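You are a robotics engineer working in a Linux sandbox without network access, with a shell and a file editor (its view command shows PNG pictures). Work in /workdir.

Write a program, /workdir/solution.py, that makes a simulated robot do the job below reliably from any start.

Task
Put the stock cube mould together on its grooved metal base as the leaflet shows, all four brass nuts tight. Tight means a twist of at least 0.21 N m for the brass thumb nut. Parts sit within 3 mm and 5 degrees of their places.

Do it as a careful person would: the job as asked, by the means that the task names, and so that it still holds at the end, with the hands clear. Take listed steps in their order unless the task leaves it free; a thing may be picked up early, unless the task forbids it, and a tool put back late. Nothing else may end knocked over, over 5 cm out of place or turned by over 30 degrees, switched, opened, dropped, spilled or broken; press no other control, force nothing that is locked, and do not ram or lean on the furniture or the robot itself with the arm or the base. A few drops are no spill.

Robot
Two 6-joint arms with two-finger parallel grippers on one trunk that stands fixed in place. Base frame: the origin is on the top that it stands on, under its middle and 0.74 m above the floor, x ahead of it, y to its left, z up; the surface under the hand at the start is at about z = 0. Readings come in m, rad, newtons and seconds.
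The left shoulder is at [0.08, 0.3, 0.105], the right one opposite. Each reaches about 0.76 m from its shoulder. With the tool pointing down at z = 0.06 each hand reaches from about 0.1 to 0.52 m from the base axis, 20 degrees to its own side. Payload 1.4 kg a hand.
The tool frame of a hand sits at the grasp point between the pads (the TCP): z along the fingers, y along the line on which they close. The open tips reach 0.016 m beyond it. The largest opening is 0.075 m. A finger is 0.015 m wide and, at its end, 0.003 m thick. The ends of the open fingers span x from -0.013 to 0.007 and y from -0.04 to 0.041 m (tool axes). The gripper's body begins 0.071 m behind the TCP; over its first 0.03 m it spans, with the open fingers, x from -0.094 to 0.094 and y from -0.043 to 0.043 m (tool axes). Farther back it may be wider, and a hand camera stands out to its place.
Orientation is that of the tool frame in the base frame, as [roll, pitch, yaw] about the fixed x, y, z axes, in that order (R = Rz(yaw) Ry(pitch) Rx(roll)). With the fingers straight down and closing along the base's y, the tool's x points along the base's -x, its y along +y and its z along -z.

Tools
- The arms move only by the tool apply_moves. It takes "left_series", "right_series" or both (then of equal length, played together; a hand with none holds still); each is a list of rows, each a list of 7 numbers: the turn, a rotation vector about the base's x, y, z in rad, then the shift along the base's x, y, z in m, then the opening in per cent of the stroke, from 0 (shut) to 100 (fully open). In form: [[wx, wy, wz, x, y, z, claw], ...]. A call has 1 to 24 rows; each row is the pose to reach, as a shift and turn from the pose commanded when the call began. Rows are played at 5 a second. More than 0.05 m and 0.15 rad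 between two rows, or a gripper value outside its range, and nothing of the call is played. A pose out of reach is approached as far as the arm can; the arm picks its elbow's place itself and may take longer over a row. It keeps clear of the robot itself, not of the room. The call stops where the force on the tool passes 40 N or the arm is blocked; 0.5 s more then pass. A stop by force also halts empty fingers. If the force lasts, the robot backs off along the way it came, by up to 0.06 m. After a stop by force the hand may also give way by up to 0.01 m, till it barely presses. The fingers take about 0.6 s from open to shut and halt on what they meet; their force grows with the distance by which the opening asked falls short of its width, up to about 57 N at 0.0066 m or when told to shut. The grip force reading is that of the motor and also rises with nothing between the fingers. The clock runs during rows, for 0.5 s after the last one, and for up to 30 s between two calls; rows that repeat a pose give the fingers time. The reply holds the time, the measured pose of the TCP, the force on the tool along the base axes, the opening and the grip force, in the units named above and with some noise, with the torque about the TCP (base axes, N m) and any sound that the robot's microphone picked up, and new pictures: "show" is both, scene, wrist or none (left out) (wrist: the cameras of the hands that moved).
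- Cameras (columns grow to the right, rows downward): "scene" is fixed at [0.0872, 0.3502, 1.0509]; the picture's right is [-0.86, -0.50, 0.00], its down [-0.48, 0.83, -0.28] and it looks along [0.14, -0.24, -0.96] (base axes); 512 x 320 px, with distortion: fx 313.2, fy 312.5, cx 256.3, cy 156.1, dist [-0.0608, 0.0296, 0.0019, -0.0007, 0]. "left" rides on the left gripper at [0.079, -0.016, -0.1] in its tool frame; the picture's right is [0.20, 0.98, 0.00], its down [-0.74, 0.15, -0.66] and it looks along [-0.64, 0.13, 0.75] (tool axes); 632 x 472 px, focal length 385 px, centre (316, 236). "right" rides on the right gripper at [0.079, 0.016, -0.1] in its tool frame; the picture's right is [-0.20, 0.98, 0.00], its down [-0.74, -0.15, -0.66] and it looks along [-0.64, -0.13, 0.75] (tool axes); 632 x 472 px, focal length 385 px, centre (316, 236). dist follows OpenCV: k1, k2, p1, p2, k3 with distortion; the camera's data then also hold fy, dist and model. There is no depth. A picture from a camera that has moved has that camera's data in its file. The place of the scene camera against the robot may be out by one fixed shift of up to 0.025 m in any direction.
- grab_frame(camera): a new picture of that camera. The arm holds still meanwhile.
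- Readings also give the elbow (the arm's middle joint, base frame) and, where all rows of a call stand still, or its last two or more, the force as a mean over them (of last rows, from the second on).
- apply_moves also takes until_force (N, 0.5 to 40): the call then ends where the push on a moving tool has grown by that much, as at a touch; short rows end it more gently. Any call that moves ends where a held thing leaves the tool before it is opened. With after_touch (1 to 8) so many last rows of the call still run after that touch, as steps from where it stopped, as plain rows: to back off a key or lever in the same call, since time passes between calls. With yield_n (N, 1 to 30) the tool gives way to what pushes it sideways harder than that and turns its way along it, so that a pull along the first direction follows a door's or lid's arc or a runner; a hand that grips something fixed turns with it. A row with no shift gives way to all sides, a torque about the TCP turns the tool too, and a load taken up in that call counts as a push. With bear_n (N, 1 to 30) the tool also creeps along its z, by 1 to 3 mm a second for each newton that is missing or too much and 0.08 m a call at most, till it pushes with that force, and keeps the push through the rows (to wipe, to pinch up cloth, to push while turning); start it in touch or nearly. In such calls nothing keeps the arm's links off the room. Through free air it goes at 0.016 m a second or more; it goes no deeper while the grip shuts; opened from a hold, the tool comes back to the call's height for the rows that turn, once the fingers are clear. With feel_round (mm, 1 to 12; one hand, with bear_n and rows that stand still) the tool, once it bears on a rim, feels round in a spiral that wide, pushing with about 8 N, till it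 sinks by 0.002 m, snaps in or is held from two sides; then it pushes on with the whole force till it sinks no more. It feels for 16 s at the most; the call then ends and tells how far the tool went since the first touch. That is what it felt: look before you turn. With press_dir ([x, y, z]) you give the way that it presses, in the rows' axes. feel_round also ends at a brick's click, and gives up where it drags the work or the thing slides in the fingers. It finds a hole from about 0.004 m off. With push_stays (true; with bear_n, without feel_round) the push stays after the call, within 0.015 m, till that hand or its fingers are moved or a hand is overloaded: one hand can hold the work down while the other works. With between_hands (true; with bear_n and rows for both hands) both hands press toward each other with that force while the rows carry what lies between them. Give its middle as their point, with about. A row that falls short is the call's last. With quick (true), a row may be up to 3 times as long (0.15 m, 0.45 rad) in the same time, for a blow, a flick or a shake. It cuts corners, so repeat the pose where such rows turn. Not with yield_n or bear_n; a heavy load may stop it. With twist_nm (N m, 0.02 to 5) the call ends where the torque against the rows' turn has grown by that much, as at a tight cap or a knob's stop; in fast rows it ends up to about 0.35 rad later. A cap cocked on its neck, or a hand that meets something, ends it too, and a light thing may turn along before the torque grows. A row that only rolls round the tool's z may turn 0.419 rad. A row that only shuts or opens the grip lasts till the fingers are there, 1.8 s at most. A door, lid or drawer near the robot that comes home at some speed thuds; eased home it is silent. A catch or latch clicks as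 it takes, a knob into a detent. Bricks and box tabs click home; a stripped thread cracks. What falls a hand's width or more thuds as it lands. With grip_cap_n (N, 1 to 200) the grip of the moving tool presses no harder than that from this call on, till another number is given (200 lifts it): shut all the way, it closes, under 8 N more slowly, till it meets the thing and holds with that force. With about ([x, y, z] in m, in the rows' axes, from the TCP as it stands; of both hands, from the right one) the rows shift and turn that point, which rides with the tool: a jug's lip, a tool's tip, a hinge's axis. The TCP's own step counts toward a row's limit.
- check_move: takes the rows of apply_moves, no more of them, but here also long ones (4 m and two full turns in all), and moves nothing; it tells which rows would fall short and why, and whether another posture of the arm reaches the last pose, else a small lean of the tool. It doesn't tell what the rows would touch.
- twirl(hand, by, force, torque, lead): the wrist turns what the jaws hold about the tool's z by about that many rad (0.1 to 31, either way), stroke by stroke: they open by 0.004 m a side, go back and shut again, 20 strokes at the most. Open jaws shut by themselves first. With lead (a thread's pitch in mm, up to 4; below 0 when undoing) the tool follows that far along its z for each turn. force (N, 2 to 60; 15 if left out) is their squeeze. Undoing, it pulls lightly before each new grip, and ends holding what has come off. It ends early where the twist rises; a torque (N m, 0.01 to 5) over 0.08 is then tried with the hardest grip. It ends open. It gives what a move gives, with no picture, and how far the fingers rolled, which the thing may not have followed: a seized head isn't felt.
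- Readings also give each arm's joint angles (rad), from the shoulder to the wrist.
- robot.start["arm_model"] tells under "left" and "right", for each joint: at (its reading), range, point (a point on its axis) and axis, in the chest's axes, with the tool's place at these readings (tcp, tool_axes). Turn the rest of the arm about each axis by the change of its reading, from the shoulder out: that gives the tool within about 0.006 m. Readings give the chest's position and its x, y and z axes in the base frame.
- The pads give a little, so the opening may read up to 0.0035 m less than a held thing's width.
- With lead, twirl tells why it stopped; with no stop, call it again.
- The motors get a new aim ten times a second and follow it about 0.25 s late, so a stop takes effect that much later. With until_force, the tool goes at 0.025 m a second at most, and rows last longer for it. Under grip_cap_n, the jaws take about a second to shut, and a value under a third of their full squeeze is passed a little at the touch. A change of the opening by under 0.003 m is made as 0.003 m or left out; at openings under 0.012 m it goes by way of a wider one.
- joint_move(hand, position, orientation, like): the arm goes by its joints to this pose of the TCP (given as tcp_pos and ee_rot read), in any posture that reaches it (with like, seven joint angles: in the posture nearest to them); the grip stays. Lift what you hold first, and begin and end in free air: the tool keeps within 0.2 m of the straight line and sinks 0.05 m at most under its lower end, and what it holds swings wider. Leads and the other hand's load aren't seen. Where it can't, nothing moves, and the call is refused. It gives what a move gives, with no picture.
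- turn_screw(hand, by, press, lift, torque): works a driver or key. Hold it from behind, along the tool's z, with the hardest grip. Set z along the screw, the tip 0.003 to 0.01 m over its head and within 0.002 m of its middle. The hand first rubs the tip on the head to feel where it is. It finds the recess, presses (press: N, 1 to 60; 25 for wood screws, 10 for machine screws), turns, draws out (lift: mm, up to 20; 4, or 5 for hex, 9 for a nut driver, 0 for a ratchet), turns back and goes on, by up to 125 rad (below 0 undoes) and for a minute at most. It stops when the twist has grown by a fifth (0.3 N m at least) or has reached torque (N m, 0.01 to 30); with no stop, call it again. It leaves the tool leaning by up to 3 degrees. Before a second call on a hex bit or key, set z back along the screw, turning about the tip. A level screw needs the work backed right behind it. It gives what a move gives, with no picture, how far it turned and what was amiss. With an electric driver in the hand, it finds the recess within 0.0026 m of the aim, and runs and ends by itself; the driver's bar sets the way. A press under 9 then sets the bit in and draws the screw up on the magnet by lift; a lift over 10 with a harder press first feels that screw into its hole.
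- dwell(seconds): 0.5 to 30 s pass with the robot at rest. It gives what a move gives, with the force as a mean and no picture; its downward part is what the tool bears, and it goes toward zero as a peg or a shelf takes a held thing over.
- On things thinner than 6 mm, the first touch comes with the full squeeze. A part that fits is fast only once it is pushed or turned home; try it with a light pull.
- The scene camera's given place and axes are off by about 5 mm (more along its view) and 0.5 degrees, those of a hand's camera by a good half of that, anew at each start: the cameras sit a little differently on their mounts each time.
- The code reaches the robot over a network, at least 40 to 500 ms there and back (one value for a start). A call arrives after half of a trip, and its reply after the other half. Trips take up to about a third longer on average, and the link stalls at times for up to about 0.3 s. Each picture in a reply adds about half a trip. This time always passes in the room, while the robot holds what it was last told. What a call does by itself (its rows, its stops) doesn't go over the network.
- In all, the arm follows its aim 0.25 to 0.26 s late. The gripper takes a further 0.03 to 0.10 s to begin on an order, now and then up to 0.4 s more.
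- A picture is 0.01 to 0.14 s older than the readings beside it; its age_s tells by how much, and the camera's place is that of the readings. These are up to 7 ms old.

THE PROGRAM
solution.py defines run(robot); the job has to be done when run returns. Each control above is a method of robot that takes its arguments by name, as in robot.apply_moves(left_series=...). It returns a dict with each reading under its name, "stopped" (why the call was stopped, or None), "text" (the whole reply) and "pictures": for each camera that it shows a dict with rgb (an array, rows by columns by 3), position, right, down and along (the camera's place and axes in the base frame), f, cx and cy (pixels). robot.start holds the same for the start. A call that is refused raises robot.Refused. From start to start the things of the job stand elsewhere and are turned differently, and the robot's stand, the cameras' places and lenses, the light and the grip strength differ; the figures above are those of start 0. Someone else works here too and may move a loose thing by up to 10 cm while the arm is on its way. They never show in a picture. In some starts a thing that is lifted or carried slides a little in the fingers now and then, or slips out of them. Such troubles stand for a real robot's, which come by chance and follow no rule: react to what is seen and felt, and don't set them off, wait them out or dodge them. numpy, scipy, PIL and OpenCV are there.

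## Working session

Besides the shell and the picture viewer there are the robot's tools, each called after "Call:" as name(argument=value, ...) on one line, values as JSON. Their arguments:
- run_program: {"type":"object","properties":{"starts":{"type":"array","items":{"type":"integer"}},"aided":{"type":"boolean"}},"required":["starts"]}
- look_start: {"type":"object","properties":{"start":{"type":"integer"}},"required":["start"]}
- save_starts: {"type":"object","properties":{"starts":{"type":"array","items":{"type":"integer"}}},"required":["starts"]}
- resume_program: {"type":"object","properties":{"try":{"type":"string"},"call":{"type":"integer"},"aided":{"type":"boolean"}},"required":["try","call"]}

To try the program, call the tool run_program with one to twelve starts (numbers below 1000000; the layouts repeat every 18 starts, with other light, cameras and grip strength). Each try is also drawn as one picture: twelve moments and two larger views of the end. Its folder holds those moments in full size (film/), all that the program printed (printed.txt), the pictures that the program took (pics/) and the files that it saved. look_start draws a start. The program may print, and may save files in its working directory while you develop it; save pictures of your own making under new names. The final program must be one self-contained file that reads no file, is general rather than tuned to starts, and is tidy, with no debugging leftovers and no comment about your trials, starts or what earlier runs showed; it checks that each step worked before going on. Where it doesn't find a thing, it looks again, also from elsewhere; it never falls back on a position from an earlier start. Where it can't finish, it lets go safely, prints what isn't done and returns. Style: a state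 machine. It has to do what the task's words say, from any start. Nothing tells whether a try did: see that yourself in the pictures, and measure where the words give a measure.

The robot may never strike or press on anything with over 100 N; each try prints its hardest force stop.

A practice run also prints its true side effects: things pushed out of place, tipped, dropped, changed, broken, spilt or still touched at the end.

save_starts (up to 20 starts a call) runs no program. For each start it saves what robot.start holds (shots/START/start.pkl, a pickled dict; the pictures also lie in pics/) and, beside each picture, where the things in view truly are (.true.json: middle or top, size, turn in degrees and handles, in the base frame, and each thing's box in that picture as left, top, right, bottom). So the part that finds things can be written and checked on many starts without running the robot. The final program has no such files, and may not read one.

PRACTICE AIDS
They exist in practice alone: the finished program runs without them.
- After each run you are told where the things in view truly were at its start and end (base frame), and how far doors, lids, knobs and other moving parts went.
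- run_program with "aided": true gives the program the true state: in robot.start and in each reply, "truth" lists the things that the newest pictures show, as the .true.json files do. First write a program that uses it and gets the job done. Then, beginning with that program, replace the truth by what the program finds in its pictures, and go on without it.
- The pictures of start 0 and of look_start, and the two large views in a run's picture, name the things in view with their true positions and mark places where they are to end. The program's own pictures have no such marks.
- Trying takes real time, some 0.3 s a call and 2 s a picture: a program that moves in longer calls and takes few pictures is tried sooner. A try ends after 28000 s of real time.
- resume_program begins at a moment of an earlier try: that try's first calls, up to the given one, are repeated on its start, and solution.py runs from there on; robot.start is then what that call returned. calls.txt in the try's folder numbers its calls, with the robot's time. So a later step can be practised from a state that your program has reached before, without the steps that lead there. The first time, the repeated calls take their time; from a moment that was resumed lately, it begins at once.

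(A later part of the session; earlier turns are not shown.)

```bash
cd /workdir; cat src/70_bench.py
```

```text
# ----------------------------------------------------------------------------------------------
# The bench: moving about, keeping an eye on the parts, finding and gripping them
# ----------------------------------------------------------------------------------------------

CARRY_HEIGHT = 0.108
SHAKEN = spread(0.003, 0.01)
SLIPPED = spread((0.004, 0.0005, 0.004), (0.01, 0.1, 0.02))
# How high over its seat a part may seem to be and still be home: about half of what it stands out when caught.
HOME = {"long slat": 0.0035, "cross slat": 0.0035, "lid": 0.0035, "bar": 0.007, "nut": 0.003}

View = collections.namedtuple("View", "hand picture q")


def eye_of(view):
    return view.hand.pose_at(view.q) @ view.hand.camera.local


def covers(shape, T, other):
    """Whether a shape lying at T covers the middle of another pose."""
    return (np.abs(apply(inverse(T), other[:3, 3])[:2]) < np.array(shape.size[:2]) / 2 + 0.006).all()


def astray(part, target):
    """How far a part's underside is off a target at most, whichever way round it fits: sideways, and upward."""
    outline, off = part.shape.outline(), inverse(where(target)) @ part.pose()
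    outline = outline[outline[:, 2] == 0]
    spin = yaw_of(off) if part.kind == "nut" else np.pi * round(yaw_of(off) / np.pi)
    shifts = apply(off @ flat(yaw=-spin), outline) - outline
    return np.abs(shifts[:, :2]).max(), shifts[:, 2].max()


def is_home(part, target):
    sideways, upward = astray(part, target)
    return sideways < 0.004 and -0.01 < upward < HOME[part.kind] and tilt_of(part.pose()) < 0.07


def play_in_seat(kind):
    if kind.endswith("slat"):
        return spread((0.0005, 0.0005, 0.0001), (0.015, 0.001, 0.003))
    if kind == "nut":
        return spread((0.0003, 0.0003, 0.001), 0.005)
    return spread((0.001, 0.001, 0.0004), (0.005, 0.005, 0.008))


def lodge(part, parent, local):
    part.seat = local
    part.put(parent, local, play_in_seat(part.kind))


class Bench:
    def __init__(self, robot):
        self.robot, self.belief = robot, Belief()
        self.hands = [Hand(robot, self.belief, side) for side in SIDES]
        self.room = Room(self.belief, self.hands)
        self.planner = Planner(self.belief, self.hands, self.room)
        self.things = {kind: [self.belief.part(kind) for _ in range(count)] for kind, (count, _) in LOOKS.items()}
        self.base = self.things["base"][0]
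        for size in ("long", "cross"):
            rack = self.things[size + " rack"][0]
            self.things[size + " slat"] = [self.belief.part(size + " slat") for _ in rack.shape.slots]
            for slat, y in zip(self.things[size + " slat"], rack.shape.slots):
                lodge(slat, rack, flat(0, y, RACK_FLOOR))
        self.hints, self.last_seen = {kind: [] for kind in SHAPES}, {}
        self.unparked = []

    def held(self):
        return next((hand.held for hand in self.hands if hand.held), None)

    def seated(self, kind):
        return [part for part in self.things[kind] if part.parent is self.base and part.seat is not None]

    def open_seats(self, kind):
        return [Target(self.base, seat, True) for seat in LEAFLET[kind]
                if all(apart(seat, part.seat) > 0.01 for part in self.seated(kind))]

    # Moving about

    @staticmethod
    def headroom(hand, T):
        """How far a hand at T has to rise for it and its load to clear all parts."""
        return max(0.0, CARRY_HEIGHT - apply(T, hand.loaded_points())[:, 2].min())

    def lifted(self, hand, T):
        return hand.clear_of_robot(raised(T, self.headroom(hand, T)))

    def park(self, but=None):
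        """Takes the empty hands out of the way."""
        for hand in [hand for hand in self.unparked if hand is not but and not hand.held]:
            self.swing(hand, hand.parked())
            self.unparked.remove(hand)

    def travel(self, hand, goal, opening=None):
        self.park(but=hand)
        if hand not in self.unparked:
            self.unparked.append(hand)
        self.swing(hand, goal, opening)

    def swing(self, hand, goal, opening=None):
        """Goes up, over and down to a pose. Empty fingers take an opening on the way."""
        up = [hand.posture(T) for T in hand.line(self.lifted(hand, hand.pose()))]
        over = self.lifted(hand, goal)
        down = [hand.posture(shifted(goal, (over - goal)[:3, 3] * share)) for share in (1, 0.5, 0)]
        first, last, points = up[-1], down[0], hand.loaded_points()
        drawn_in = hand.posture(hand.stance(0, 0.2))
        ways = []
        for stops in ([], [np.r_[last[0], first[1:]]], [np.r_[first[0], last[1:]]],
                      [np.r_[q[0], drawn_in[1:5], q[5]] for q in (first, last)]):
            stops = [first, *stops, last]
            way = [q for a, b in zip(stops, stops[1:]) for q in np.linspace(a, b, int(np.abs(b - a).max() / 0.15) + 2)[1:]]
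            gap = min(min(self.room.clearance(apply(hand.pose_at(q), points), [hand.held]), hand.leeway(q)) for q in way)
            ways.append((gap - 0.002 * len(stops), way))
            if gap > 0.012:
                break
        way = max(ways, key=lambda way: way[0])[1] + down[1:]
        claw = hand.claw if opening is None or hand.held else 100 * opening / STROKE
        hand.follow(up + way, [hand.claw] * len(up) + [claw] * len(way))

    def rise(self, hand):
        """Draws a hand straight up out of the work."""
        if (height := min(0.04, self.headroom(hand, hand.pose()))) > 0.005:
            hand.go(raised(hand.pose(), height), 0.012)

    def retreat(self, hand):
        """Gets a hand clear after a mishap. It keeps only a part that it truly carries."""
        if hand.held:
            hand.open_to(0, 3)
            if hand.opening < 0.002:
                self.forget(hand.held)
                hand.held = None
        if hand.held is None and hand.claw == 0:
            hand.relax()
            hand.open_to(hand.opening + 0.014, 2, grip_cap_n=200)
        if self.held() is not hand.held and apart(hand.pose(), self.held().pose()) < 0.1:
            hand.go(hand.pose() @ flat(z=-0.05), 0.012)
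        self.rise(hand)

    # Keeping an eye on the parts

    def in_view(self, hand):
        """The known parts near a hand, with those that sit in something set back to their seats."""
        parts = [part for part in self.belief.known() if apart(part.root().pose(), hand.pose()) < 0.36]
        for part in parts:
            if part.seat is not None:
                lodge(part, part.parent, part.seat)
        return parts

    def sight(self, hand, *need, doubts=(), alone=(), may_hide=None):
        """Takes a picture in which the parts in need, with all that they are in or hold, have to be as believed."""
        picture, held = hand.look(), [hand.held] if hand.held else []
        if held and hand.opening < 0.002:
            raise Lost(hand.held)
        groups = [self.belief.family(part) for part in need] + [[part] for part in (*alone, *held)]
        parts = list(dict.fromkeys(self.in_view(hand) + sum(groups, [])))
        doubts = [{hand: SHAKEN, **{part: SLIPPED / 2 for part in held}}, *({part: 2 * SLIPPED} for part in held),
                  *doubts, {hand: 2.5 * SHAKEN}]
        return self.belief.observe(picture, hand.camera, parts, groups, doubts, may_hide)

    def watch(self, hand, part, may_hide=None):
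        """Looks at the held part, if any, and at a part that someone may have moved, if any."""
        root = part and part.root()
        if part and self.sight(hand, part, alone={part} - {root}, doubts=[{root: lying(0.012, 0.15)}], may_hide=may_hide):
            return
        if hand.held and not self.sight(hand):
            raise Lost(hand.held)
        if part:
            raise Lost(part if part is not root and self.sight(hand, root) else root)

    def recount(self, picture, hand, rack):
        """Slots look alike, so a rack is also tried one slot to either side. Gives the match that is kept."""
        before, results = self.belief.save(), []
        for slots in (0, -1, 1):
            rack.local = rack.local @ flat(y=slots * np.diff(rack.shape.slots)[0])
            match = Match.of(self.belief.learn(picture, hand.camera, self.belief.family(rack)).values())
            results.append((match.evidence() - 12 * abs(slots), match, self.belief.save() if slots else before))
            self.belief.restore(before)
        _, match, saved = max(results, key=lambda result: result[0])
        self.belief.restore(saved)
        return match

    @staticmethod
    def aim(hand, goal, look, rounds=2, **bounds):
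        """Looks and corrects until the tool is at goal(), which changes with each look."""
        for _ in range(rounds):
            look()
            if not hand.settle(goal(), **bounds):
                return

    # Finding parts

    def missing(self):
        return [kind for kind, things in self.things.items() if any(part.local is None for part in things)]

    def forget(self, part):
        self.last_seen[part], self.hints[part.kind] = part.pose(), []
        part.parent = part.local = part.seat = None

    def lost(self, kind):
        """The missing parts of a kind that have been seen before."""
        return [part for part in self.things[kind] if part.local is None and part in self.last_seen]

    def may_have_fallen(self, kind):
        return kind in GRIPS and bool(self.lost(kind))

    def taken(self, T):
        """Whether a known part lies at this place."""
        return any(covers(part.shape, part.pose(), T) for part in self.belief.parts if part.on_table())

    def sightings(self, picture, eye, kind):
        added = {part.shape.colour: 0.7 for part in self.belief.family(self.things[kind][0])} if kind == "base" else {}
        return sightings(picture, eye, kind, {**added, **LOOKS[kind][1]}) if kind in LOOKS else []

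    def confirm(self, view, kind, place):
        """Takes a missing part to lie near a place if its edges show there."""
        hand, part = view.hand, next(part for part in self.things[kind] if part.local is None)
        yaws = (0.0, np.pi) if part in self.last_seen and len(self.belief.family(part)) > 1 else (0.0,)
        others, before, results = self.in_view(hand), self.belief.save(), []
        for yaw in yaws:
            part.put(None, place @ flat(yaw=yaw), lying(0.014, 0.12))
            family = self.belief.family(part)
            matches = self.belief.observe(view.picture, hand.camera, others + family, [family], [{hand: SHAKEN}])
            if matches and kind.endswith("rack"):
                matches = [self.recount(view.picture, hand, part)]
            found, doubt, after = part.local, self.belief.doubt(part, hand.camera), self.belief.save()
            self.belief.restore(before)
            shows = matches and matches[0].good(0.62 if kind == "nut" else 0.7, 40)
            if shows and doubt[:2].max() < 0.004 and not self.taken(found):
                results.append((matches[0].edges, after))
        if results:
            self.belief.restore(max(results, key=lambda result: result[0])[1])
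            for other in self.belief.known("bar", "nut"):
                if other is not part and other.on_table() and covers(part.shape, part.local, other.pose()):
                    self.forget(other)

    @staticmethod
    def view(hand):
        return View(hand, hand.look(), hand.q)

    def review(self, views):
        """Learns what some views show of the known parts."""
        for view in views:
            view.hand.recall(view.q)
            if known := self.in_view(view.hand):
                self.belief.observe(view.picture, view.hand.camera, known, [known], [{view.hand: SHAKEN}])

    def seek(self, view, kind, fresh):
        """Tries the hints for a kind of part that a view's fresh sightings bear out."""
        view.hand.recall(view.q)
        tried, hints = [], self.hints[kind] + [(0.7, self.last_seen[part]) for part in self.lost(kind)]
        for _, place in sorted(hints, key=lambda hint: -hint[0]):
            outline = apply(inverse(eye_of(view)) @ place, SHAPES[kind].outline())
            shown = view.picture.lookup(view.picture.free, view.picture.pixels(outline)).mean() > 0.65
            backed = any(apart(place, T) < 0.05 and merit > 0.55 for merit, T in fresh)
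            repeated = any(apart(place, T) < 0.02 and abs(wrap(yaw_of(place) - yaw_of(T), np.pi)) < 0.2 for T in tried)
            if kind in self.missing() and shown and backed and not repeated and not self.taken(place) and len(tried) < 4:
                tried.append(place)
                self.confirm(view, kind, place)

    def hunt(self, views, part, place):
        """Looks round a place for a part that may lie any way up, or may have dropped into a seat or a slot.

        If something like the part shows, but not well in every view, it gives that pose as a lead.
        """
        hunt, shape, others = Hunt(self.room, part.shape), part.shape, self.belief.known(part.kind)
        for view in views:
            self.review([view])
            hunt.add(view.picture, view.hand.camera, self.in_view(view.hand))
        targets = self.planner.slots(part) + (self.open_seats(part.kind) if self.base.local is not None else [])
        guesses = [*hunt.likeliest(place, 6), place, self.last_seen[part], *(T for _, T in self.hints[part.kind])]
        guesses = [T for guess in guesses for T in (guess, overturned(shape, guess))] + [where(target) for target in targets]
        results = []

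        def attempt(guess):
            part.put(None, guess, spread(0.003, 0.06))
            matches = []
            for view in views[1:] + views:
                view.hand.recall(view.q)
                parts = list(dict.fromkeys([part, *self.in_view(view.hand)]))
                matches.append(self.belief.learn(view.picture, view.hand.camera, parts)[part])
            matches, merit = matches[-len(views):], hunt.merit_of(part.local)
            match = Match.of(matches)
            alone = all(np.linalg.norm(apply(part.local - other.pose(), hunt.middle)) > 0.008 for other in others)
            sure = match.good(0.7) and all(match.good(0.45, 18) for match in matches)
            results.append((alone * match.good(0.6, 60) * (merit > 0.25) * match.evidence(), sure))
            return results[-1][0]

        if not self.belief.settle_on(sorted(guesses, key=hunt.merit_of)[-12:], attempt):
            return None
        T = plainest(part.kind, part.local)
        if not max(results)[1]:
            part.local = None
            return T
        if home := next((target for target in targets if is_home(part, target)), None):
            lodge(part, home.parent, home.local)
        elif apply(T, shape.outline())[:, 2].max() < shape.size[2] + 0.003 and tilt_of(T) < 0.15:
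            part.put(None, flat(*T[:2, 3], 0, yaw_of(T)), lying(0.002, 0.03))
        else:
            part.put(None, T, spread(0.002, 0.03))
        return None

    def discover(self, views, hunted=None, place=None):
        """Looks for the missing parts in some views, the large ones first, and charts the table. Gives the hunt's lead."""
        postures = [hand.q for hand in self.hands]
        self.review(views)
        for kind in self.missing():
            seen = [(view, fresh) for view in views if (fresh := self.sightings(view.picture, eye_of(view), kind))]
            for view, fresh in sorted(seen, key=lambda pair: -pair[1][0][0]):
                self.hints[kind] += fresh
                if kind in self.missing() and not self.may_have_fallen(kind):
                    self.seek(view, kind, fresh)
            if len(views) > 1 and kind not in self.missing():
                self.review([view for view, _ in seen])
        lead = hunted and self.hunt(views, hunted, place)
        self.room.chart([(view.picture, eye_of(view)) for view in views])
        for hand, q in zip(self.hands, postures):
            hand.recall(q)
        return lead

    def glance(self, data):
        """Takes hints from a picture of the scene camera."""
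        picture = Picture(data)
        for kind in self.missing():
            self.hints[kind] += self.sightings(picture, picture.place, kind)

    def sweep(self, radius=0.14, spin=0.0):
        """Swings the hands over the table, looking for parts and mapping what is in the way."""
        views = []
        for hand in self.lookouts():
            for heading in np.linspace(-1.25 if radius < 0.16 else -0.8, PARKED if radius < 0.16 else 0.7, 7):
                with contextlib.suppress(OutOfReach):
                    self.travel(hand, hand.stance(heading, radius, spin * hand.outward), STROKE)
                    views.append(self.view(hand))
        self.discover(views)

    def lookouts(self):
        """The hands to search with: a hand that holds something is not put aside."""
        return [hand for hand in self.hands if hand.held] or self.hands

    def vantages(self, T, back=0.03, height=0.135, hands=None):
        """Hands and poses from which a place can be seen well, the easiest first."""
        options = []
        for hand in hands or self.lookouts():
            for spin, tilt in itertools.product((0, -0.8, 0.8, -1.6, 1.6), (0, 0.2, 0.4)):
                yaw = hand.heading_to(T) + spin
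                view = self.lifted(hand, tool_down(flat(*T[:2, 3], height, yaw)[:3] @ (-back - 0.2 * tilt, 0, 0, 1), yaw, tilt))
                x, y, z = apply(inverse(view @ hand.camera.local), T[:3, 3])
                off_centre = max(0, y / z - 0.15, abs(x) / z - 0.5)
                cost = self.planner.strain(hand, view, 0, STROKE, hand.held) + tilt + 0.3 * abs(spin) + 6 * off_centre
                if cost < BEARABLE:
                    options.append((cost + self.planner.aversion(hand, view), hand, view))
        return [option[1:] for option in sorted(options, key=lambda option: option[0])]

    def visit(self, kind, place, follow_up=True):
        """Takes a closer look at a place, from three sides if a part may have fallen there."""
        hunted, views = self.lost(kind)[0] if self.may_have_fallen(kind) else None, []
        for hand, view in self.vantages(flat(*place[:2, 3]), 0.03 + SHAPES[kind].size[0] / 5):
            if len(views) < (3 if hunted else 1) and all(apart(view @ hand.camera.local, eye_of(other)) > 0.05 for other in views):
                with contextlib.suppress(OutOfReach):
                    self.travel(hand, view, STROKE)
                views.append(self.view(hand))
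        if views and (lead := self.discover(views, hunted, place)) is not None and follow_up:
            self.visit(kind, lead, False)

    def visit_hints(self, kind, radius=0.0):
        """Visits where a missing kind of part was last seen, or a ring round that, and where something like it showed."""
        angles = self.belief.random.uniform(0, 2 * np.pi) + np.arange(3 if radius else 1) * 2 * np.pi / 3
        for place, angle in itertools.product([self.last_seen[part] for part in self.lost(kind)], angles):
            if kind in self.missing():
                self.visit(kind, shifted(place, radius * turn(EZ * angle)[0]))
        for _ in range(3):
            hints = [hint for hint in self.hints[kind] if not self.taken(hint[1])]
            if kind not in self.missing() or not hints:
                return
            place = max(hints, key=lambda hint: hint[0])[1]
            self.visit(kind, place)
            self.hints[kind] = [hint for hint in self.hints[kind] if apart(hint[1], place) > 0.03]

    # Gripping

    def pick(self, plan):
        hand, part, grip = plan.hand, plan.part, plan.grip
        above = apply(inverse(grip.tips), part.shape.outline())[:, 2].max() + 0.009

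        def goal(height=0.0):
            return attitude(part) @ flat(yaw=plan.spin) @ shifted(grip.tool, height * grip.tips[:3, 2])

        def look():
            self.watch(hand, part)

        planned = part.pose()
        self.travel(hand, goal(0.06 if plan.meeting is None else STAND_OFF), grip.opening)
        look()
        if part.root().kind.endswith("rack"):
            self.recount(hand.picture, hand, part.root())
        if apart(planned, part.pose()) > 0.03:
            raise Setback(f"the {part.kind} has been moved")
        hand.go(goal(above))
        self.aim(hand, lambda: goal(above), look, side=0.002, height=0.003, lean=0.03, yaw=0.03)
        hand.go(goal())
        self.aim(hand, goal, look, side=0.0015, height=0.002, lean=0.025, yaw=0.025)
        hand.open_to(0, 2)
        if abs(hand.opening - grip.width) > 0.003:
            hand.open_to(grip.opening, 2)
            raise Setback(f"the fingers didn't close on the {part.kind} as they should")
        part.seat, hand.held, hand.grip = None, part, grip
        part.put(hand, inverse(hand.pose()) @ attitude(part) @ flat(yaw=plan.spin),
                 spread((0.0008, 0.0015, 0.0008), (0.025, 0.015, 0.025)))

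    def hand_over(self, plan):
        """Offers a held part to the plan's hand, and lets go once that has it."""
        giver = plan.part.parent
        self.rise(giver)
        self.watch(giver, None)
        self.travel(giver, plan.meeting @ inverse(plan.part.local))
        self.watch(giver, None)
        self.pick(plan)
        giver.held = None
        self.retreat(giver)
        self.park()
```

```bash
cd /workdir; cat src/74_fit.py src/76_screw.py src/00_head.py
```

```text
# ----------------------------------------------------------------------------------------------
# Putting a held part into its place
# ----------------------------------------------------------------------------------------------

class Fitting:
    def __init__(self, bench, plan):
        self.bench, self.hand, self.part, self.target = bench, plan.hand, plan.part, plan.target
        self.gate = GATES[self.part.kind] if self.target.seat else 0.016
        self.slotted = self.part.kind == "long slat" or self.part.kind == "cross slat" and not self.target.seat
        self.pitch = 0.004 / (self.part.shape.size[0] / 2)

    def goal(self, z, x=0.0, y=0.0, yaw=0.0, pitch=0.0):
        """The tool pose that has the part this far off its target."""
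        return raised(where(self.target) @ flat(x, y, 0, yaw) @ pose(turn(-EY * pitch), 0) @ inverse(self.part.local), z)

    def height(self):
        return astray(self.part, self.target)[1]

    def interlocked(self):
        """Whether a cross slat is so deep in the long slats that it could drag them out with it."""
        if self.part.kind != "cross slat" or not self.target.seat or self.target.parent.local is None:
            return False
        sideways, upward = astray(self.part, self.target)
        return sideways < 0.012 and upward < 0.02

    def look(self):
        self.bench.watch(self.hand, self.target.parent, may_hide=self.target.parent if self.part.kind == "lid" else None)

    def carry(self):
        """Lifts the part and brings it over its target. The lid hides the base, so that is first seen from two sides."""
        bench, hand = self.bench, self.hand
        bench.rise(hand)
        bench.watch(hand, None)
        if self.part.kind == "lid" and self.target.seat:
            for spin in (0.9, -0.9):
                bench.travel(hand, shifted(self.goal(0.05), turn(EZ * (spin + yaw_of(self.goal(0)))) @ (-0.07, 0, 0)))
                bench.watch(hand, self.target.parent)
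        bench.travel(hand, self.goal(self.gate + 0.03))
        self.look()

    def fit(self):
        hand, drift = self.hand, 0.0
        if self.target.parent is None:
            hand.go(self.goal(self.gate))
            hand.go(self.goal(-0.002), 0.005, touch=True)
            return
        ready = (self.gate, 0.003, 0, 0, self.pitch) if self.slotted else (self.gate,)
        for attempt in range(4):
            if not self.interlocked():
                hand.go(self.goal(*ready))
                self.bench.aim(hand, lambda: self.goal(*ready), self.look, 3, side=0.001, height=0.0015 if self.slotted else 0.0025)
            elif attempt > 1:
                break
            if self.slotted:
                self.slot_in(drift)
            else:
                self.ease_in(0.5 + 0.5 * attempt)
            self.look()
            if self.height() < HOME[self.part.kind]:
                if self.part.kind == "lid" and apart(self.part.pose(), where(self.target)) > 0.0009:
                    self.bench.aim(hand, lambda: self.goal(0.002), self.look, 3, side=0.0006, height=0.001, lean=0.01)
                return
            drift = np.clip(drift + 0.7 * (inverse(where(self.target)) @ self.part.pose())[1, 3], -0.003, 0.003)
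        raise Setback(f"the {self.part.kind} doesn't go home")

    def slot_in(self, drift):
        """Feels a slat's near end into its slot, draws it up against the slot's end, and lets the rest down."""
        pitch = self.pitch
        path = [(0.012, 0.003, 0, pitch)] + [(0.008, 0.003, yaw, pitch) for yaw in (0, 0.012, 0.025, 0, -0.012, -0.025, -0.012, 0)]
        pushes = [(0, 0, 0)] * 2 + [(0, 0, -1)] * 7
        path += [(0.006, 0, 0, pitch), (0.005, 0, 0, 0.8 * pitch), (0.004, 0, 0, 0.4 * pitch)]
        pushes += [(-1.5, 0, -1), (-2.5, 0, -1), (-2.5, 0, -1)]
        for k, yaw in enumerate((0, 0.012, 0, -0.012, 0, 0.015, 0, -0.015, 0, 0)):
            path.append((max(0.0, 0.003 - 0.001 * k), 0, yaw, 0))
            pushes.append((-2.0 * (k < 5), 0, -2))
        poses = [self.goal(z, x, -drift, yaw, slope) for z, x, yaw, slope in path]
        self.hand.trace(poses, pushes=np.array(pushes) @ where(self.target)[:3, :3].T, touch=True)

    def ease_in(self, sway):
        """Lets the part down in short steps that steer it back over its seat, and wriggles it where it catches."""
        hand, catches = self.hand, 0
        if self.height() > self.gate - 0.003:
            hand.go(self.goal(self.gate - 0.004))
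            hand.settle(self.goal((inverse(where(self.target)) @ self.part.pose())[2, 3]), side=0.0012, height=0.002, tries=2)
        for count in range(1, 16):
            before = self.height()
            hand.trace([self.goal(max(before - drop, -0.001)) for drop in (0.0025, 0.005)], touch=True)
            if self.height() < 0.0015:
                return
            caught = self.height() > before - 0.0012
            if caught or count % 3 == 2:
                self.look()
            if caught:
                if catches == 3 or catches and self.height() < HOME[self.part.kind]:
                    return
                catches += 1
                self.wriggle(sway + 0.5 * catches)

    def wriggle(self, sway):
        """Presses the part down lightly while it sways round its place; a slat between notches only sways lengthwise."""
        height, angles = self.height(), np.arange(20) * np.pi / 4
        across = not (self.part.kind == "cross slat" and height < 0.022)
        size = np.interp(angles, (0, 2 * np.pi, 3.5 * np.pi, angles[-1]), (0.4, 1, 1, 0))
        heights = np.interp(angles, (0, 3 * np.pi), (height, max(0.0, height - 0.004)))
        rounds = np.c_[np.cos(angles), across * np.sin(angles), across * np.sin(1.5 * angles)] * size[:, None]
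        poses = [self.goal(z, *offset) for z, offset in zip(heights, rounds * (0.0015, 0.0015, 0.012))]
        self.hand.trace(poses, pushes=(rounds * (sway, sway, 0) - EZ) @ where(self.target)[:3, :3].T, touch=True)

    def release(self):
        hand, part, target = self.hand, self.part, self.target
        hand.relax()
        local = inverse(target.parent.pose()) @ part.pose() if target.seat and self.height() > HOME[part.kind] else target.local
        hand.open_to(hand.grip.opening, 2)
        hand.held = None
        doubt = spread((0.0015, 0.0015, 0.002), (0.03, 0.02, 0.015)) if target.parent else lying(0.004, 0.04)
        part.put(target.parent, local, doubt)
        hand.go(raised(hand.pose(), 0.035), 0.012)

    def inspect(self):
        """Makes sure that the part sits in its target after it was let go."""
        bench, hand, part, target = self.bench, self.hand, self.part, self.target
        if part.kind == "lid":
            for _, view in bench.vantages(part.pose(), 0.13, hands=[hand])[:1]:
                bench.travel(hand, view)
        doubt = spread((0.003, 0.003, 0.007), (0.08, 0.05, 0.03)) if target.parent else lying(0.01, 0.1)
        seen = tilt_of(target.local) < 0.1 and bench.sight(hand, part, alone=[part], doubts=[{part: doubt}])
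        if not seen or target.parent and not is_home(part, target):
            raise Lost(part)
        if target.parent:
            lodge(part, target.parent, target.local)


# ----------------------------------------------------------------------------------------------
# Turning a nut on its stud
# ----------------------------------------------------------------------------------------------

# Twists as the wrist reads them (N m), which is about 0.1 more than the nut bears.
SNUG, FIRM, TIGHT = 0.2, 0.3, 0.42


class Screwing:
    def __init__(self, bench, nut):
        self.bench, self.nut = bench, nut
        self.hand, self.grip, self.yaws = bench.planner.strokes(nut)

    def goal(self, yaw, height=0.0):
        return raised(flat(*self.nut.pose()[:3, 3], yaw) @ self.grip.tool, height)

    def look(self):
        nut = self.nut
        if not self.bench.sight(self.hand, nut, alone=[nut], doubts=[{nut: spread((0, 0, 0.003), 0)}]):
            self.bench.watch(self.hand, nut)
        nut.seat = flat(*nut.seat[:2, 3], np.clip(nut.local[2, 3], BAR_TOP, NUT_START))

    def approach(self):
        middle = np.median(self.yaws)
        self.bench.travel(self.hand, self.goal(middle, 0.025), self.grip.opening)
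        self.look()
        self.hand.go(self.goal(middle))

    def wind_up(self):
        """Swings the open fingers back to where a stroke begins, and centres them on the nut."""
        hand, yaws = self.hand, self.yaws
        now = wrap(yaw_of(hand.pose() @ inverse(self.grip.tool)) - yaws.mean()) + yaws.mean()
        hand.trace([self.goal(yaw) for yaw in yaws[yaws >= min(now, yaws[0])][::3][::-1]], speed=3)
        self.bench.aim(hand, lambda: self.goal(yaws[0]), self.look, side=0.0025, height=0.002, lean=0.03, yaw=0.1)

    def let_go(self):
        self.hand.relax()
        self.hand.open_to(self.grip.opening, 2, grip_cap_n=200)

    def run_down(self):
        """Spins the nut down to just over its bar, with a light grip."""
        self.approach()
        for _ in range(int(70 / np.ptp(self.yaws))):
            self.wind_up()
            if self.nut.seat[2, 3] < BAR_TOP + 0.0013:
                return
            self.hand.open_to(0, 3, grip_cap_n=25)
            self.hand.trace([self.goal(yaw) for yaw in self.yaws[::-3][::-1]], speed=3, touch=True)
            self.let_go()
        raise Setback("the nut doesn't run down")

    def twist(self):
        hand = self.hand
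        return (hand.torque + np.cross(hand.pose()[:3, 3] - self.nut.pose()[:3, 3], hand.force))[2]

    def tighten(self):
        """Turns the nut on with the hardest grip, a bit at a time, until it holds against the resting wrist.

        Weak fingers slip before the twist reads tight; then a long run of firm readings will do.
        """
        self.approach()
        firm = 0
        for _ in range(int(32 / np.ptp(self.yaws))):
            self.wind_up()
            self.hand.open_to(0, 3, grip_cap_n=200)
            yaws, count = self.yaws[1:], 2
            while len(yaws):
                self.hand.trace([self.goal(yaw) for yaw in yaws[:count]], touch=True)
                twist = self.twist()
                firm += twist > FIRM
                if twist > TIGHT or firm > 8:
                    self.let_go()
                    return
                yaws, count = yaws[count:], 3 if firm or twist > SNUG else 8
            self.let_go()
        raise Setback("the nut doesn't get tight")
"""Puts the stock cube mould together: long slats, cross slats, lid, clamp bars, thumb nuts.

The arms are soft and their readings are off, so every part is steered by the hand cameras. Edge
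models of the parts are fitted to the pictures, and one Kalman filter keeps the poses of all parts
together with the errors of the arms and the cameras. The job itself is the state machine in Job.
"""
import collections
import contextlib
import functools
import itertools

import cv2
import numpy as np
from scipy.spatial.transform import Rotation

SIDES = ("left", "right")
EX, EY, EZ = np.eye(3)


class Setback(Exception):
    """A step did not work out."""


class OutOfReach(Setback):
    """An arm can't get to a pose."""


class Lost(Setback):
    """A part isn't where it was thought to be."""

    def __init__(self, part):
        super().__init__(f"the {part.kind} isn't where it was")
        self.part = part


# ----------------------------------------------------------------------------------------------
# Poses (4 x 4 matrices) and twists (shift first, then turn)
# ----------------------------------------------------------------------------------------------

def skew(v):
    return np.array([[0, -v[2], v[1]], [v[2], 0, -v[0]], [-v[1], v[0], 0]])


def turn(w):
    angle = np.sqrt(w[0] ** 2 + w[1] ** 2 + w[2] ** 2)
    if angle < 1e-12:
        return np.eye(3)
    k = skew(w) / angle
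    return np.eye(3) + np.sin(angle) * k + (1 - np.cos(angle)) * k @ k


def turn_of(R):
    v = 0.5 * np.array([R[2, 1] - R[1, 2], R[0, 2] - R[2, 0], R[1, 0] - R[0, 1]])
    sine, cosine = np.linalg.norm(v), (np.trace(R) - 1) / 2
    if cosine < -0.9:
        return Rotation.from_matrix(R).as_rotvec()
    return v if sine < 1e-9 else v * np.arctan2(sine, cosine) / sine


def pose(R, p):
    T = np.eye(4)
    T[:3, :3], T[:3, 3] = R, p
    return T


def inverse(T):
    return pose(T[:3, :3].T, -T[:3, :3].T @ T[:3, 3])


def flat(x=0.0, y=0.0, z=0.0, yaw=0.0):
    return pose(turn(EZ * yaw), (x, y, z))


def step(twist):
    return pose(turn(twist[3:]), twist[:3])


def twist_of(T):
    return np.r_[T[:3, 3], turn_of(T[:3, :3])]


def adjoint(T):
    A = np.zeros((6, 6))
    A[:3, :3] = A[3:, 3:] = T[:3, :3]
    A[:3, 3:] = skew(T[:3, 3]) @ T[:3, :3]
    return A


def apply(T, points):
    return np.asarray(points) @ T[:3, :3].T + T[:3, 3]


def shifted(T, shift):
    return pose(T[:3, :3], T[:3, 3] + shift)


def raised(T, height):
    return shifted(T, EZ * height)


def yaw_of(T):
    return np.arctan2(-T[0, 1], T[1, 1])


def wrap(angle, period=2 * np.pi):
    return (angle + period / 2) % period - period / 2


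def tool_down(point, yaw=0.0, tilt=0.0):
    """Fingers down with the camera looking along yaw; tilt leans the wrist back toward the camera."""
    return pose(turn(EZ * yaw) @ turn(-EY * tilt) @ np.diag([-1.0, 1.0, -1.0]), point)


def tilt_of(T):
    return np.arccos(np.clip(T[2, 2], -1, 1))


def apart(A, B):
    return np.linalg.norm(A[:2, 3] - B[:2, 3])


def orthonormal(R):
    u, _, vt = np.linalg.svd(R)
    return u @ vt
```

```bash
cd /workdir; cat src/60_plan.py
```

```text
# ----------------------------------------------------------------------------------------------
# Choosing the hand, the grip and the way
# ----------------------------------------------------------------------------------------------

TILTS = np.r_[0:0.65:0.1, -0.2, -0.4, -0.6]
YAWS = np.arange(12) * np.pi / 6
ON_ITS_SIDE = -EX * np.pi / 2
BEARABLE = 4.0
STAND_OFF = 0.1


class Grip:
    """A way to hold a part. Tips is the pose of the finger tips on it, with z toward where the hand comes from."""

    def __init__(self, tips, tilt, width, opening, cost):
        self.tips, self.tilt, self.width, self.opening, self.cost = tips, tilt, width, opening, cost
        self.tool = tips @ tool_down((0, 0, 0), 0, tilt) @ flat(z=-FINGER_TIP)


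def grips(tips, places, width, opening, cost=0.0, tilt_cost=0.5):
    return [Grip(tips @ flat(place), tilt, width, opening, cost + max(tilt_cost * tilt, -2 * tilt) + 12 * abs(place))
            for place in places for tilt in TILTS]


def side_grips(kind, place, depth):
    """Grips across the height of a part that lies on its side. They take it by an end, to leave room for the other hand."""
    _, width, height = SHAPES[kind].size
    face = pose(turn(-ON_ITS_SIDE), (0, depth - width / 2, height / 2))
    return [grip for yaw in (0, np.pi) for grip in grips(face @ flat(yaw=yaw), (place,), height, height + 0.013, -12 * place, 1.5)]


GRIPS = {"long slat": grips(flat(z=0.020), (0, -0.03, 0.03, -0.06, 0.06), 0.005, 0.018),
         "cross slat": grips(flat(z=0.019), (-0.002, -0.032, 0.028), 0.005, 0.016, tilt_cost=1.2),
         "lid": grips(flat(z=0.016), (0,), 0.0155, 0.034) + grips(flat(z=0.016, yaw=np.pi / 2), (0,), 0.047, 0.064, 1.0),
         "bar": grips(flat(z=0.004), (0, -0.025, 0.025, -0.05, 0.05), 0.024, 0.040),
         "nut": grips(flat(z=0.005), (0,), 0.027, 0.042)}
SIDE_GRIPS = {"long slat": side_grips("long slat", 0.06, 0.0045), "cross slat": side_grips("cross slat", 0.052, 0.0045),
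              "lid": [], "bar": side_grips("bar", 0.06, 0.016), "nut": []}
# The height over its seat at which each part is lined up.
GATES = {"long slat": 0.016, "cross slat": 0.034, "lid": 0.012, "bar": 0.030, "nut": 0.010}

# A pose on the base or in a rack, or on the table if the parent is None. Seats are the places of the leaflet.
Target = collections.namedtuple("Target", "parent local seat")
# The grip fits the part once the part's frame is turned by spin. A meeting is the pose at which the other hand offers it.
Plan = collections.namedtuple("Plan", "cost hand part meeting grip spin target")
MEETINGS = [flat(x, y, 0.17, yaw) @ pose(turn(EX * roll), 0)
            for x, y, yaw, roll in itertools.product((0.2, 0.28), (-0.05, 0.05), YAWS, (-1.0, -0.6))]


def where(target):
    return target.local if target.parent is None else target.parent.pose() @ target.local


def cheapest(plans):
    return min(plans, key=lambda plan: plan.cost, default=None)


def upright(T):
    return flat(*T[:3, 3], yaw_of(T))


def attitude(part):
    """The pose in which a part is gripped; a slight lean is put down to the eye."""
    return upright(part.pose()) if part.seat is not None or tilt_of(part.pose()) < 0.06 else part.pose()


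class Reach:
    """A hand on a part whose frame is turned by spin to suit it. The site is a target, a meeting, or None for where it is."""

    def __init__(self, hand, part, site, spin, tool, cost):
        self.hand, self.part, self.site, self.spin, self.tool, self.cost = hand, part, site, spin, tool, cost

    def allowed(self):
        with contextlib.suppress(OutOfReach):
            return self.tool is None or self.hand.leeway(self.hand.solve(self.tool)[0]) > 0.03 or not self.hand.barred(self.tool)


class Planner:
    def __init__(self, belief, hands, room):
        self.belief, self.hands, self.room = belief, hands, room
        self.mishaps = []

    def strain(self, hand, T, rise, opening, part, margin=0.04):
        """The cost of working at a tool pose and a little above it: it grows near joint limits and obstacles."""
        if np.linalg.norm(T[:2, 3] - hand.chain.foot[:2]) > 0.66:
            return np.inf
        q, room = hand.solve(T)
        if room > margin:
            room = min(room, hand.solve(raised(T, rise))[1])
        if room <= margin:
            return np.inf
        outside = hand.points(opening)
        points = apply(T, outside)
        if points[:, 2].min() < -0.004:
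            return np.inf
        gap, leeway = min(self.room.clearance(points, [part]), points[outside[:, 2] < -0.02, 2].min()), hand.leeway(q)
        if rise and leeway < 0.06:
            leeway = min(leeway, hand.leeway(hand.solve(raised(T, 0.05))[0]))
        return 0.03 / room + np.exp(-gap / 0.004) + 2.5 * np.exp(-leeway / 0.014)

    def aversion(self, hand, T):
        """The cost of going back to about where something went wrong."""
        twists = [twist_of(inverse(T) @ other) for culprit, other in self.mishaps if culprit is hand]
        return sum(1.5 * np.exp(-np.linalg.norm(twist[:3]) / 0.12 - np.linalg.norm(twist[3:]) / 0.6) for twist in twists)

    def reaches(self, part, sites, rise, ways):
        """For each way (a hand and a grip), the bearable reaches at some sites, which come with the part's pose there."""
        found = collections.defaultdict(list)
        for (hand, grip), (site, T) in itertools.product(ways, sites):
            round_from_above = part.kind == "nut" and tilt_of(T) < 0.3
            for spin in hand.heading_to(T) - yaw_of(T) + np.arange(-1.8, 1.9, 0.45) if round_from_above else (0.0, np.pi):
                tool = T @ flat(yaw=spin) @ grip.tool
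                cost = self.strain(hand, tool, rise, grip.opening, part)
                if cost < BEARABLE:
                    found[hand, grip].append(Reach(hand, part, site, spin, tool, cost + self.aversion(hand, tool)))
        return found

    def picks(self, part, choice=None):
        if (hand := part.parent) not in self.hands:
            return self.reaches(part, [(None, attitude(part))], 0.02, itertools.product(self.hands, choice or GRIPS[part.kind]))
        if hand.grip in SIDE_GRIPS[part.kind] and not choice:
            return self.takeovers(part, hand, hand.grip)
        return {(hand, hand.grip): [Reach(hand, part, None, 0.0, None, 0.0)]}

    def takeovers(self, part, giver, hold):
        """The reaches with which the other hand can take a part from the giver, each hand staying on its own side."""
        ways = [(hand, grip) for hand in self.hands for grip in GRIPS[part.kind] if hand is not giver and grip.tips[0, 3] > 0.02]
        found = collections.defaultdict(list)
        for meeting in MEETINGS:
            offer = meeting @ hold.tool
            if offer[1, 2] * giver.outward < -0.3 and (cost := self.strain(giver, offer, 0.02, hold.opening, part, 0.1)) < 1:
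                for way, reaches in self.reaches(part, [(meeting, meeting)], 0.04, ways).items():
                    for reach in reaches:
                        gap = np.linalg.norm(apply(reach.tool - offer, (-0.02, 0, -0.052))) - 0.145
                        if gap > 0 and reach.hand.solve(shifted(reach.tool, STAND_OFF * meeting[:3, 2]))[1] > 0.04:
                            reach.cost += cost + np.exp(-gap / 0.015)
                            found[way].append(reach)
        return found

    def places(self, part, targets, ways=None):
        rise = GATES[part.kind] if targets[0].seat else 0.015
        ways = itertools.product(self.hands, GRIPS[part.kind]) if ways is None else ways
        return self.reaches(part, [(target, where(target)) for target in targets], rise, ways)

    @staticmethod
    def join(picks, places, limit=np.inf):
        """The cheapest plan with the same hand and grip at both ends, if there is one under a limit."""
        pairs = [(way[1].cost + pick.cost + place.cost, way, pick, place)
                 for way in picks for pick in picks[way] for place in places.get(way, ())]
        for cost, (hand, grip), pick, place in sorted(pairs, key=lambda pair: pair[0]):
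            if cost < limit and pick.allowed and place.allowed:
                target = place.site._replace(local=place.site.local @ flat(yaw=place.spin))
                return Plan(cost, hand, pick.part, pick.site, grip, pick.spin, target)
        return None

    def slots(self, part):
        """The empty slots that a part fits into."""
        racks = self.belief.known("long rack", part.kind.replace("slat", "rack")) if part.kind.endswith("slat") else []
        return [Target(rack, flat(0, y, RACK_FLOOR), False) for rack in racks for y in rack.shape.slots
                if all(other is rack or abs(y - other.local[1, 3]) > 0.01 for other in self.belief.family(rack))]

    def spots(self, part, yaws, lean=(0, 0, 0)):
        """Targets on the bare table for a part that leans by a turn, those between the arms first."""
        rest = pose(turn(lean), 0)
        rest = raised(rest, -apply(rest, [(0, 0, 0), *part.shape.edges[:, :3]])[:, 2].min())
        points = itertools.product(np.arange(0.14, 0.45, 0.03), np.arange(-0.36, 0.37, 0.03))
        for (x, y), yaw in itertools.product(sorted(points, key=lambda point: np.hypot(point[0] - 0.24, point[1])), yaws):
            if self.room.vacant(part, T := flat(x, y, 0, yaw) @ rest):
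                yield Target(None, T, False)

    def stopovers(self, part):
        """Places where a part can be set down upright to be gripped anew."""
        return self.slots(part) if part.kind.endswith("slat") else self.spots(part, YAWS[:1 if part.kind == "nut" else 6])

    def put_down(self, part, picks):
        """The cheapest plan to one of the first few places within reach. A nut is righted as far as the wrist can rock."""
        if not picks:
            return None
        _, grip = next(iter(picks))
        if grip in SIDE_GRIPS[part.kind]:
            targets = self.spots(part, YAWS, ON_ITS_SIDE)
        elif grip in GRIPS[part.kind]:
            targets = self.stopovers(part)
        else:
            leans = np.maximum(tilt_of(grip.tips) - np.array([1.25, 1.0, 0.6]), 0)
            targets = (target for lean in leans for target in itertools.islice(self.spots(part, YAWS, EY * lean), 300))
        plans = (self.join(picks, self.places(part, [target], picks)) for target in itertools.islice(targets, 1000))
        return cheapest(itertools.islice(filter(None, plans), 12))

    def plan(self, parts, seats):
        """The cheapest way to bring one of the parts to one of the seats, or to a stopover on the way."""
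        picks, places = {part: self.picks(part) for part in parts}, self.places(parts[0], seats)
        parts = sorted(parts, key=lambda part: min((pick.cost for some in picks[part].values() for pick in some), default=np.inf))
        best, first = None, parts[0]
        for part in parts[1:]:
            best = self.join(picks[part], places, best.cost if best else np.inf) or best
        best = self.route(first, picks[first], places, best) if picks[first] else None
        if best or first.parent in self.hands:
            return best
        return self.tumble(first) if first.kind == "nut" else self.salvage(first, places)

    def route(self, part, picks, places, best=None):
        """Improves on the best plan so far, if need be by way of a stopover."""
        best = self.join(picks, places, best.cost if best else np.inf) or best
        if best is None or best.cost > BEARABLE:
            for count, stop in enumerate(itertools.islice(self.stopovers(part), 60)):
                there, limit = self.places(part, [stop]), best.cost - 1 if best else np.inf
                first = self.join(picks, there, limit)
                if first and (second := self.join(there, places, limit - first.cost)):
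                    best = first._replace(cost=first.cost + second.cost + 1)
                if best and count >= 10:
                    break
        return best

    def salvage(self, part, places):
        """A plan to pick up a part that lies on its side: for the other hand to take over, or else to lay it between the arms."""
        picks, plans, tried = self.picks(part, SIDE_GRIPS[part.kind]), [], collections.Counter()
        options = [(grip.cost + reach.cost, hand, grip, reach) for (hand, grip), reaches in picks.items() for reach in reaches]
        for cost, hand, grip, reach in sorted(options, key=lambda option: option[0]):
            tried[hand] += 1
            if tried[hand] <= (4 if plans else 8) and reach.allowed:
                if rest := self.route(part, self.takeovers(part, hand, grip), places):
                    plans.append(Plan(cost + rest.cost, hand, part, None, grip, reach.spin, rest.target))
        return cheapest(plans) or self.put_down(part, picks)

    def tumble(self, nut):
        """A plan to set a fallen nut down turned toward upright. Its y has to be level."""
        tips = flat(z=0.011) @ pose(turn(-EY * tilt_of(nut.pose())), 0) @ flat(z=-0.004)
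        choice = [grip for yaw in (0, np.pi) for grip in grips(tips @ flat(yaw=yaw), (0,), 0.027, 0.042)]
        return self.put_down(nut, self.picks(nut, choice))

    def aside(self, part):
        """A plan to set a held part down anywhere safe."""
        return self.put_down(part, self.picks(part, [part.parent.grip]))

    def strokes(self, nut):
        """The hand, its grip and the run of yaws (clockwise) that turn a nut on its stud farthest at a time."""
        options = []
        for hand, grip in itertools.product(self.hands, GRIPS["nut"]):
            run, heading = [], hand.heading_to(nut.pose())
            cost = 2.5 * abs(grip.tilt) + self.aversion(hand, flat(*nut.pose()[:3, 3], heading) @ grip.tool)
            for yaw in heading + np.arange(2.4, -2.41, -0.1):
                fine = self.strain(hand, flat(*nut.pose()[:3, 3], yaw) @ grip.tool, 0.003, grip.opening, nut, 0.07) < 0.9
                run = run + [yaw] if fine else []
                if len(run) > 6:
                    options.append((min(0.1 * len(run), 3.3) - cost - 0.01 * abs(len(run) - 33), hand, grip, np.array(run)))
        if not options:
            raise Setback("no hand can turn this nut")
        return max(options, key=lambda option: option[0])[1:]
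```

```bash
cd /workdir; ls runs/026_start195; ls runs/026_start195/pics | grep png | tr '\n' ' ' | fold -w 200 | tail -22; sed -n 540,605p runs/026_start195/calls.txt | cut -c1-170
```

```text
calls.txt
film
film.png
pics
printed.txt
solution.py
000_left.png 000_right.png 000_scene.png 003_left.png 005_left.png 008_left.png 010_left.png 013_left.png 015_left.png 018_left.png 022_right.png 024_right.png 027_right.png 029_right.png 032_right.pn
g 034_right.png 037_right.png 041_left.png 044_left.png 046_left.png 049_left.png 052_left.png 055_left.png 058_left.png 062_left.png 065_left.png 067_left.png 069_left.png 074_left.png 077_left.png 0
81_left.png 085_left.png 087_left.png 090_left.png 093_left.png 097_left.png 099_left.png 104_left.png 107_left.png 110_left.png 114_left.png 118_left.png 120_left.png 122_left.png 126_left.png 130_le
ft.png 132_left.png 134_left.png 139_left.png 143_left.png 145_left.png 147_left.png 150_left.png 154_left.png 156_left.png 158_left.png 161_left.png 165_left.png 167_left.png 169_left.png 172_left.pn
g 174_left.png 177_left.png 179_left.png 182_left.png 185_left.png 189_left.png 193_left.png 198_left.png 202_left.png 204_left.png 206_left.png 209_left.png 211_left.png 214_left.png 216_left.png 218
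_left.png 223_left.png 227_left.png 230_left.png 234_left.png 237_left.png 239_left.png 241_left.png 243_left.png 246_left.png 248_left.png 251_left.png 255_left.png 259_left.png 261_left.png 264_left
.png 269_left.png 271_left.png 273_left.png 275_left.png 277_left.png 280_left.png 283_left.png 285_left.png 289_left.png 293_left.png 296_left.png 300_left.png 303_left.png 305_left.png 307_left.png 
310_left.png 312_left.png 314_left.png 316_left.png 322_left.png 326_left.png 329_left.png 332_left.png 336_left.png 337_left.png 342_left.png 344_left.png 346_left.png 348_left.png 350_left.png 353_l
eft.png 355_left.png 357_left.png 363_left.png 367_left.png 370_left.png 374_left.png 378_right.png 381_right.png 383_right.png 385_right.png 388_right.png 390_right.png 392_right.png 394_right.png 39
6_right.png 400_right.png 404_right.png 410_right.png 413_right.png 414_right.png 415_right.png 419_right.png 424_right.png 430_left.png 432_left.png 434_left.png 437_left.png 440_left.png 442_left.pn
g 446_left.png 450_left.png 453_left.png 456_left.png 458_left.png 459_left.png 463_left.png 466_left.png 468_left.png 470_left.png 472_left.png 477_left.png 479_left.png 481_left.png 485_left.png 489
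_left.png 493_left.png 497_left.png 499_left.png 501_left.png 504_left.png 507_left.png 509_left.png 513_left.png 518_left.png 520_left.png 522_left.png 524_left.png 527_left.png 529_left.png 531_left
.png 535_left.png 539_left.png 542_left.png 544_left.png 546_left.png 548_left.png 550_left.png 553_left.png 555_left.png 557_left.png 560_left.png 563_left.png 566_left.png 571_left.png 573_left.png 
574_left.png 578_left.png 581_scene.png 584_left.png 586_left.png 588_left.png 590_left.png 592_left.png 594_left.png 598_left.png 601_left.png 603_left.png 605_left.png 609_left.png 613_left.png 615_
left.png 619_scene.png 621_left.png 623_left.png 625_left.png 627_left.png 629_left.png 631_left.png 634_left.png 636_left.png 642_left.png 644_left.png 648_left.png 656_left.png 658_left.png 662_left
.png 668_left.png 670_left.png 674_left.png 683_left.png 685_left.png 691_left.png 693_left.png 697_left.png 702_left.png 704_left.png 710_left.png 712_left.png 718_left.png 721_left.png 725_left.png 
731_left.png 733_left.png 737_left.png 743_left.png 745_left.png 751_left.png 753_left.png 757_left.png 540 937.5 s apply_moves
541 938.4 s apply_moves
542 940.0 s apply_moves
543 940.9 s apply_moves
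544 942.3 s apply_moves
545 943.4 s apply_moves
546 944.3 s apply_moves
547 946.4 s apply_moves
548 948.1 s apply_moves
549 949.0 s apply_moves
550 952.8 s apply_moves
551 953.7 s apply_moves
552 955.5 s apply_moves
553 956.4 s apply_moves
554 957.8 s apply_moves
555 958.9 s apply_moves
556 960.0 s apply_moves
557 960.9 s apply_moves
558 962.3 s apply_moves
559 963.7 s apply_moves
560 965.2 s apply_moves
561 966.1 s apply_moves
562 971.6 s apply_moves
563 972.5 s apply_moves
564 975.2 s apply_moves
565 980.7 s apply_moves
566 982.1 s apply_moves
567 982.3 s grab_frame
568 988.0 s apply_moves
569 988.9 s apply_moves
570 993.1 s apply_moves
571 994.0 s apply_moves
572 996.8 s apply_moves
573 997.7 s apply_moves
574 1018.4 s apply_moves
575 1019.2 s apply_moves
576 1021.4 s apply_moves
577 1022.4 s apply_moves
578 1025.2 s apply_moves
579 1026.1 s apply_moves
580 1050.1 s apply_moves
581 1051.0 s apply_moves
582 1053.0 s apply_moves
583 1053.9 s apply_moves
584 1055.5 s apply_moves
585 1056.5 s apply_moves
586 1057.4 s apply_moves
587 1059.0 s apply_moves
588 1061.3 s apply_moves
589 1062.2 s apply_moves
590 1064.1 s apply_moves
591 1065.0 s apply_moves
592 1066.6 s apply_moves
593 1067.5 s apply_moves
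594 1068.4 s apply_moves
595 1069.3 s apply_moves
596 1070.8 s apply_moves
597 1071.7 s apply_moves
598 1072.6 s apply_moves
599 1073.7 s apply_moves
600 1074.9 s apply_moves
601 1076.4 s apply_moves
602 1078.8 s apply_moves
603 1079.7 s apply_moves
604 1081.6 s apply_moves
605 1082.5 s apply_moves
```

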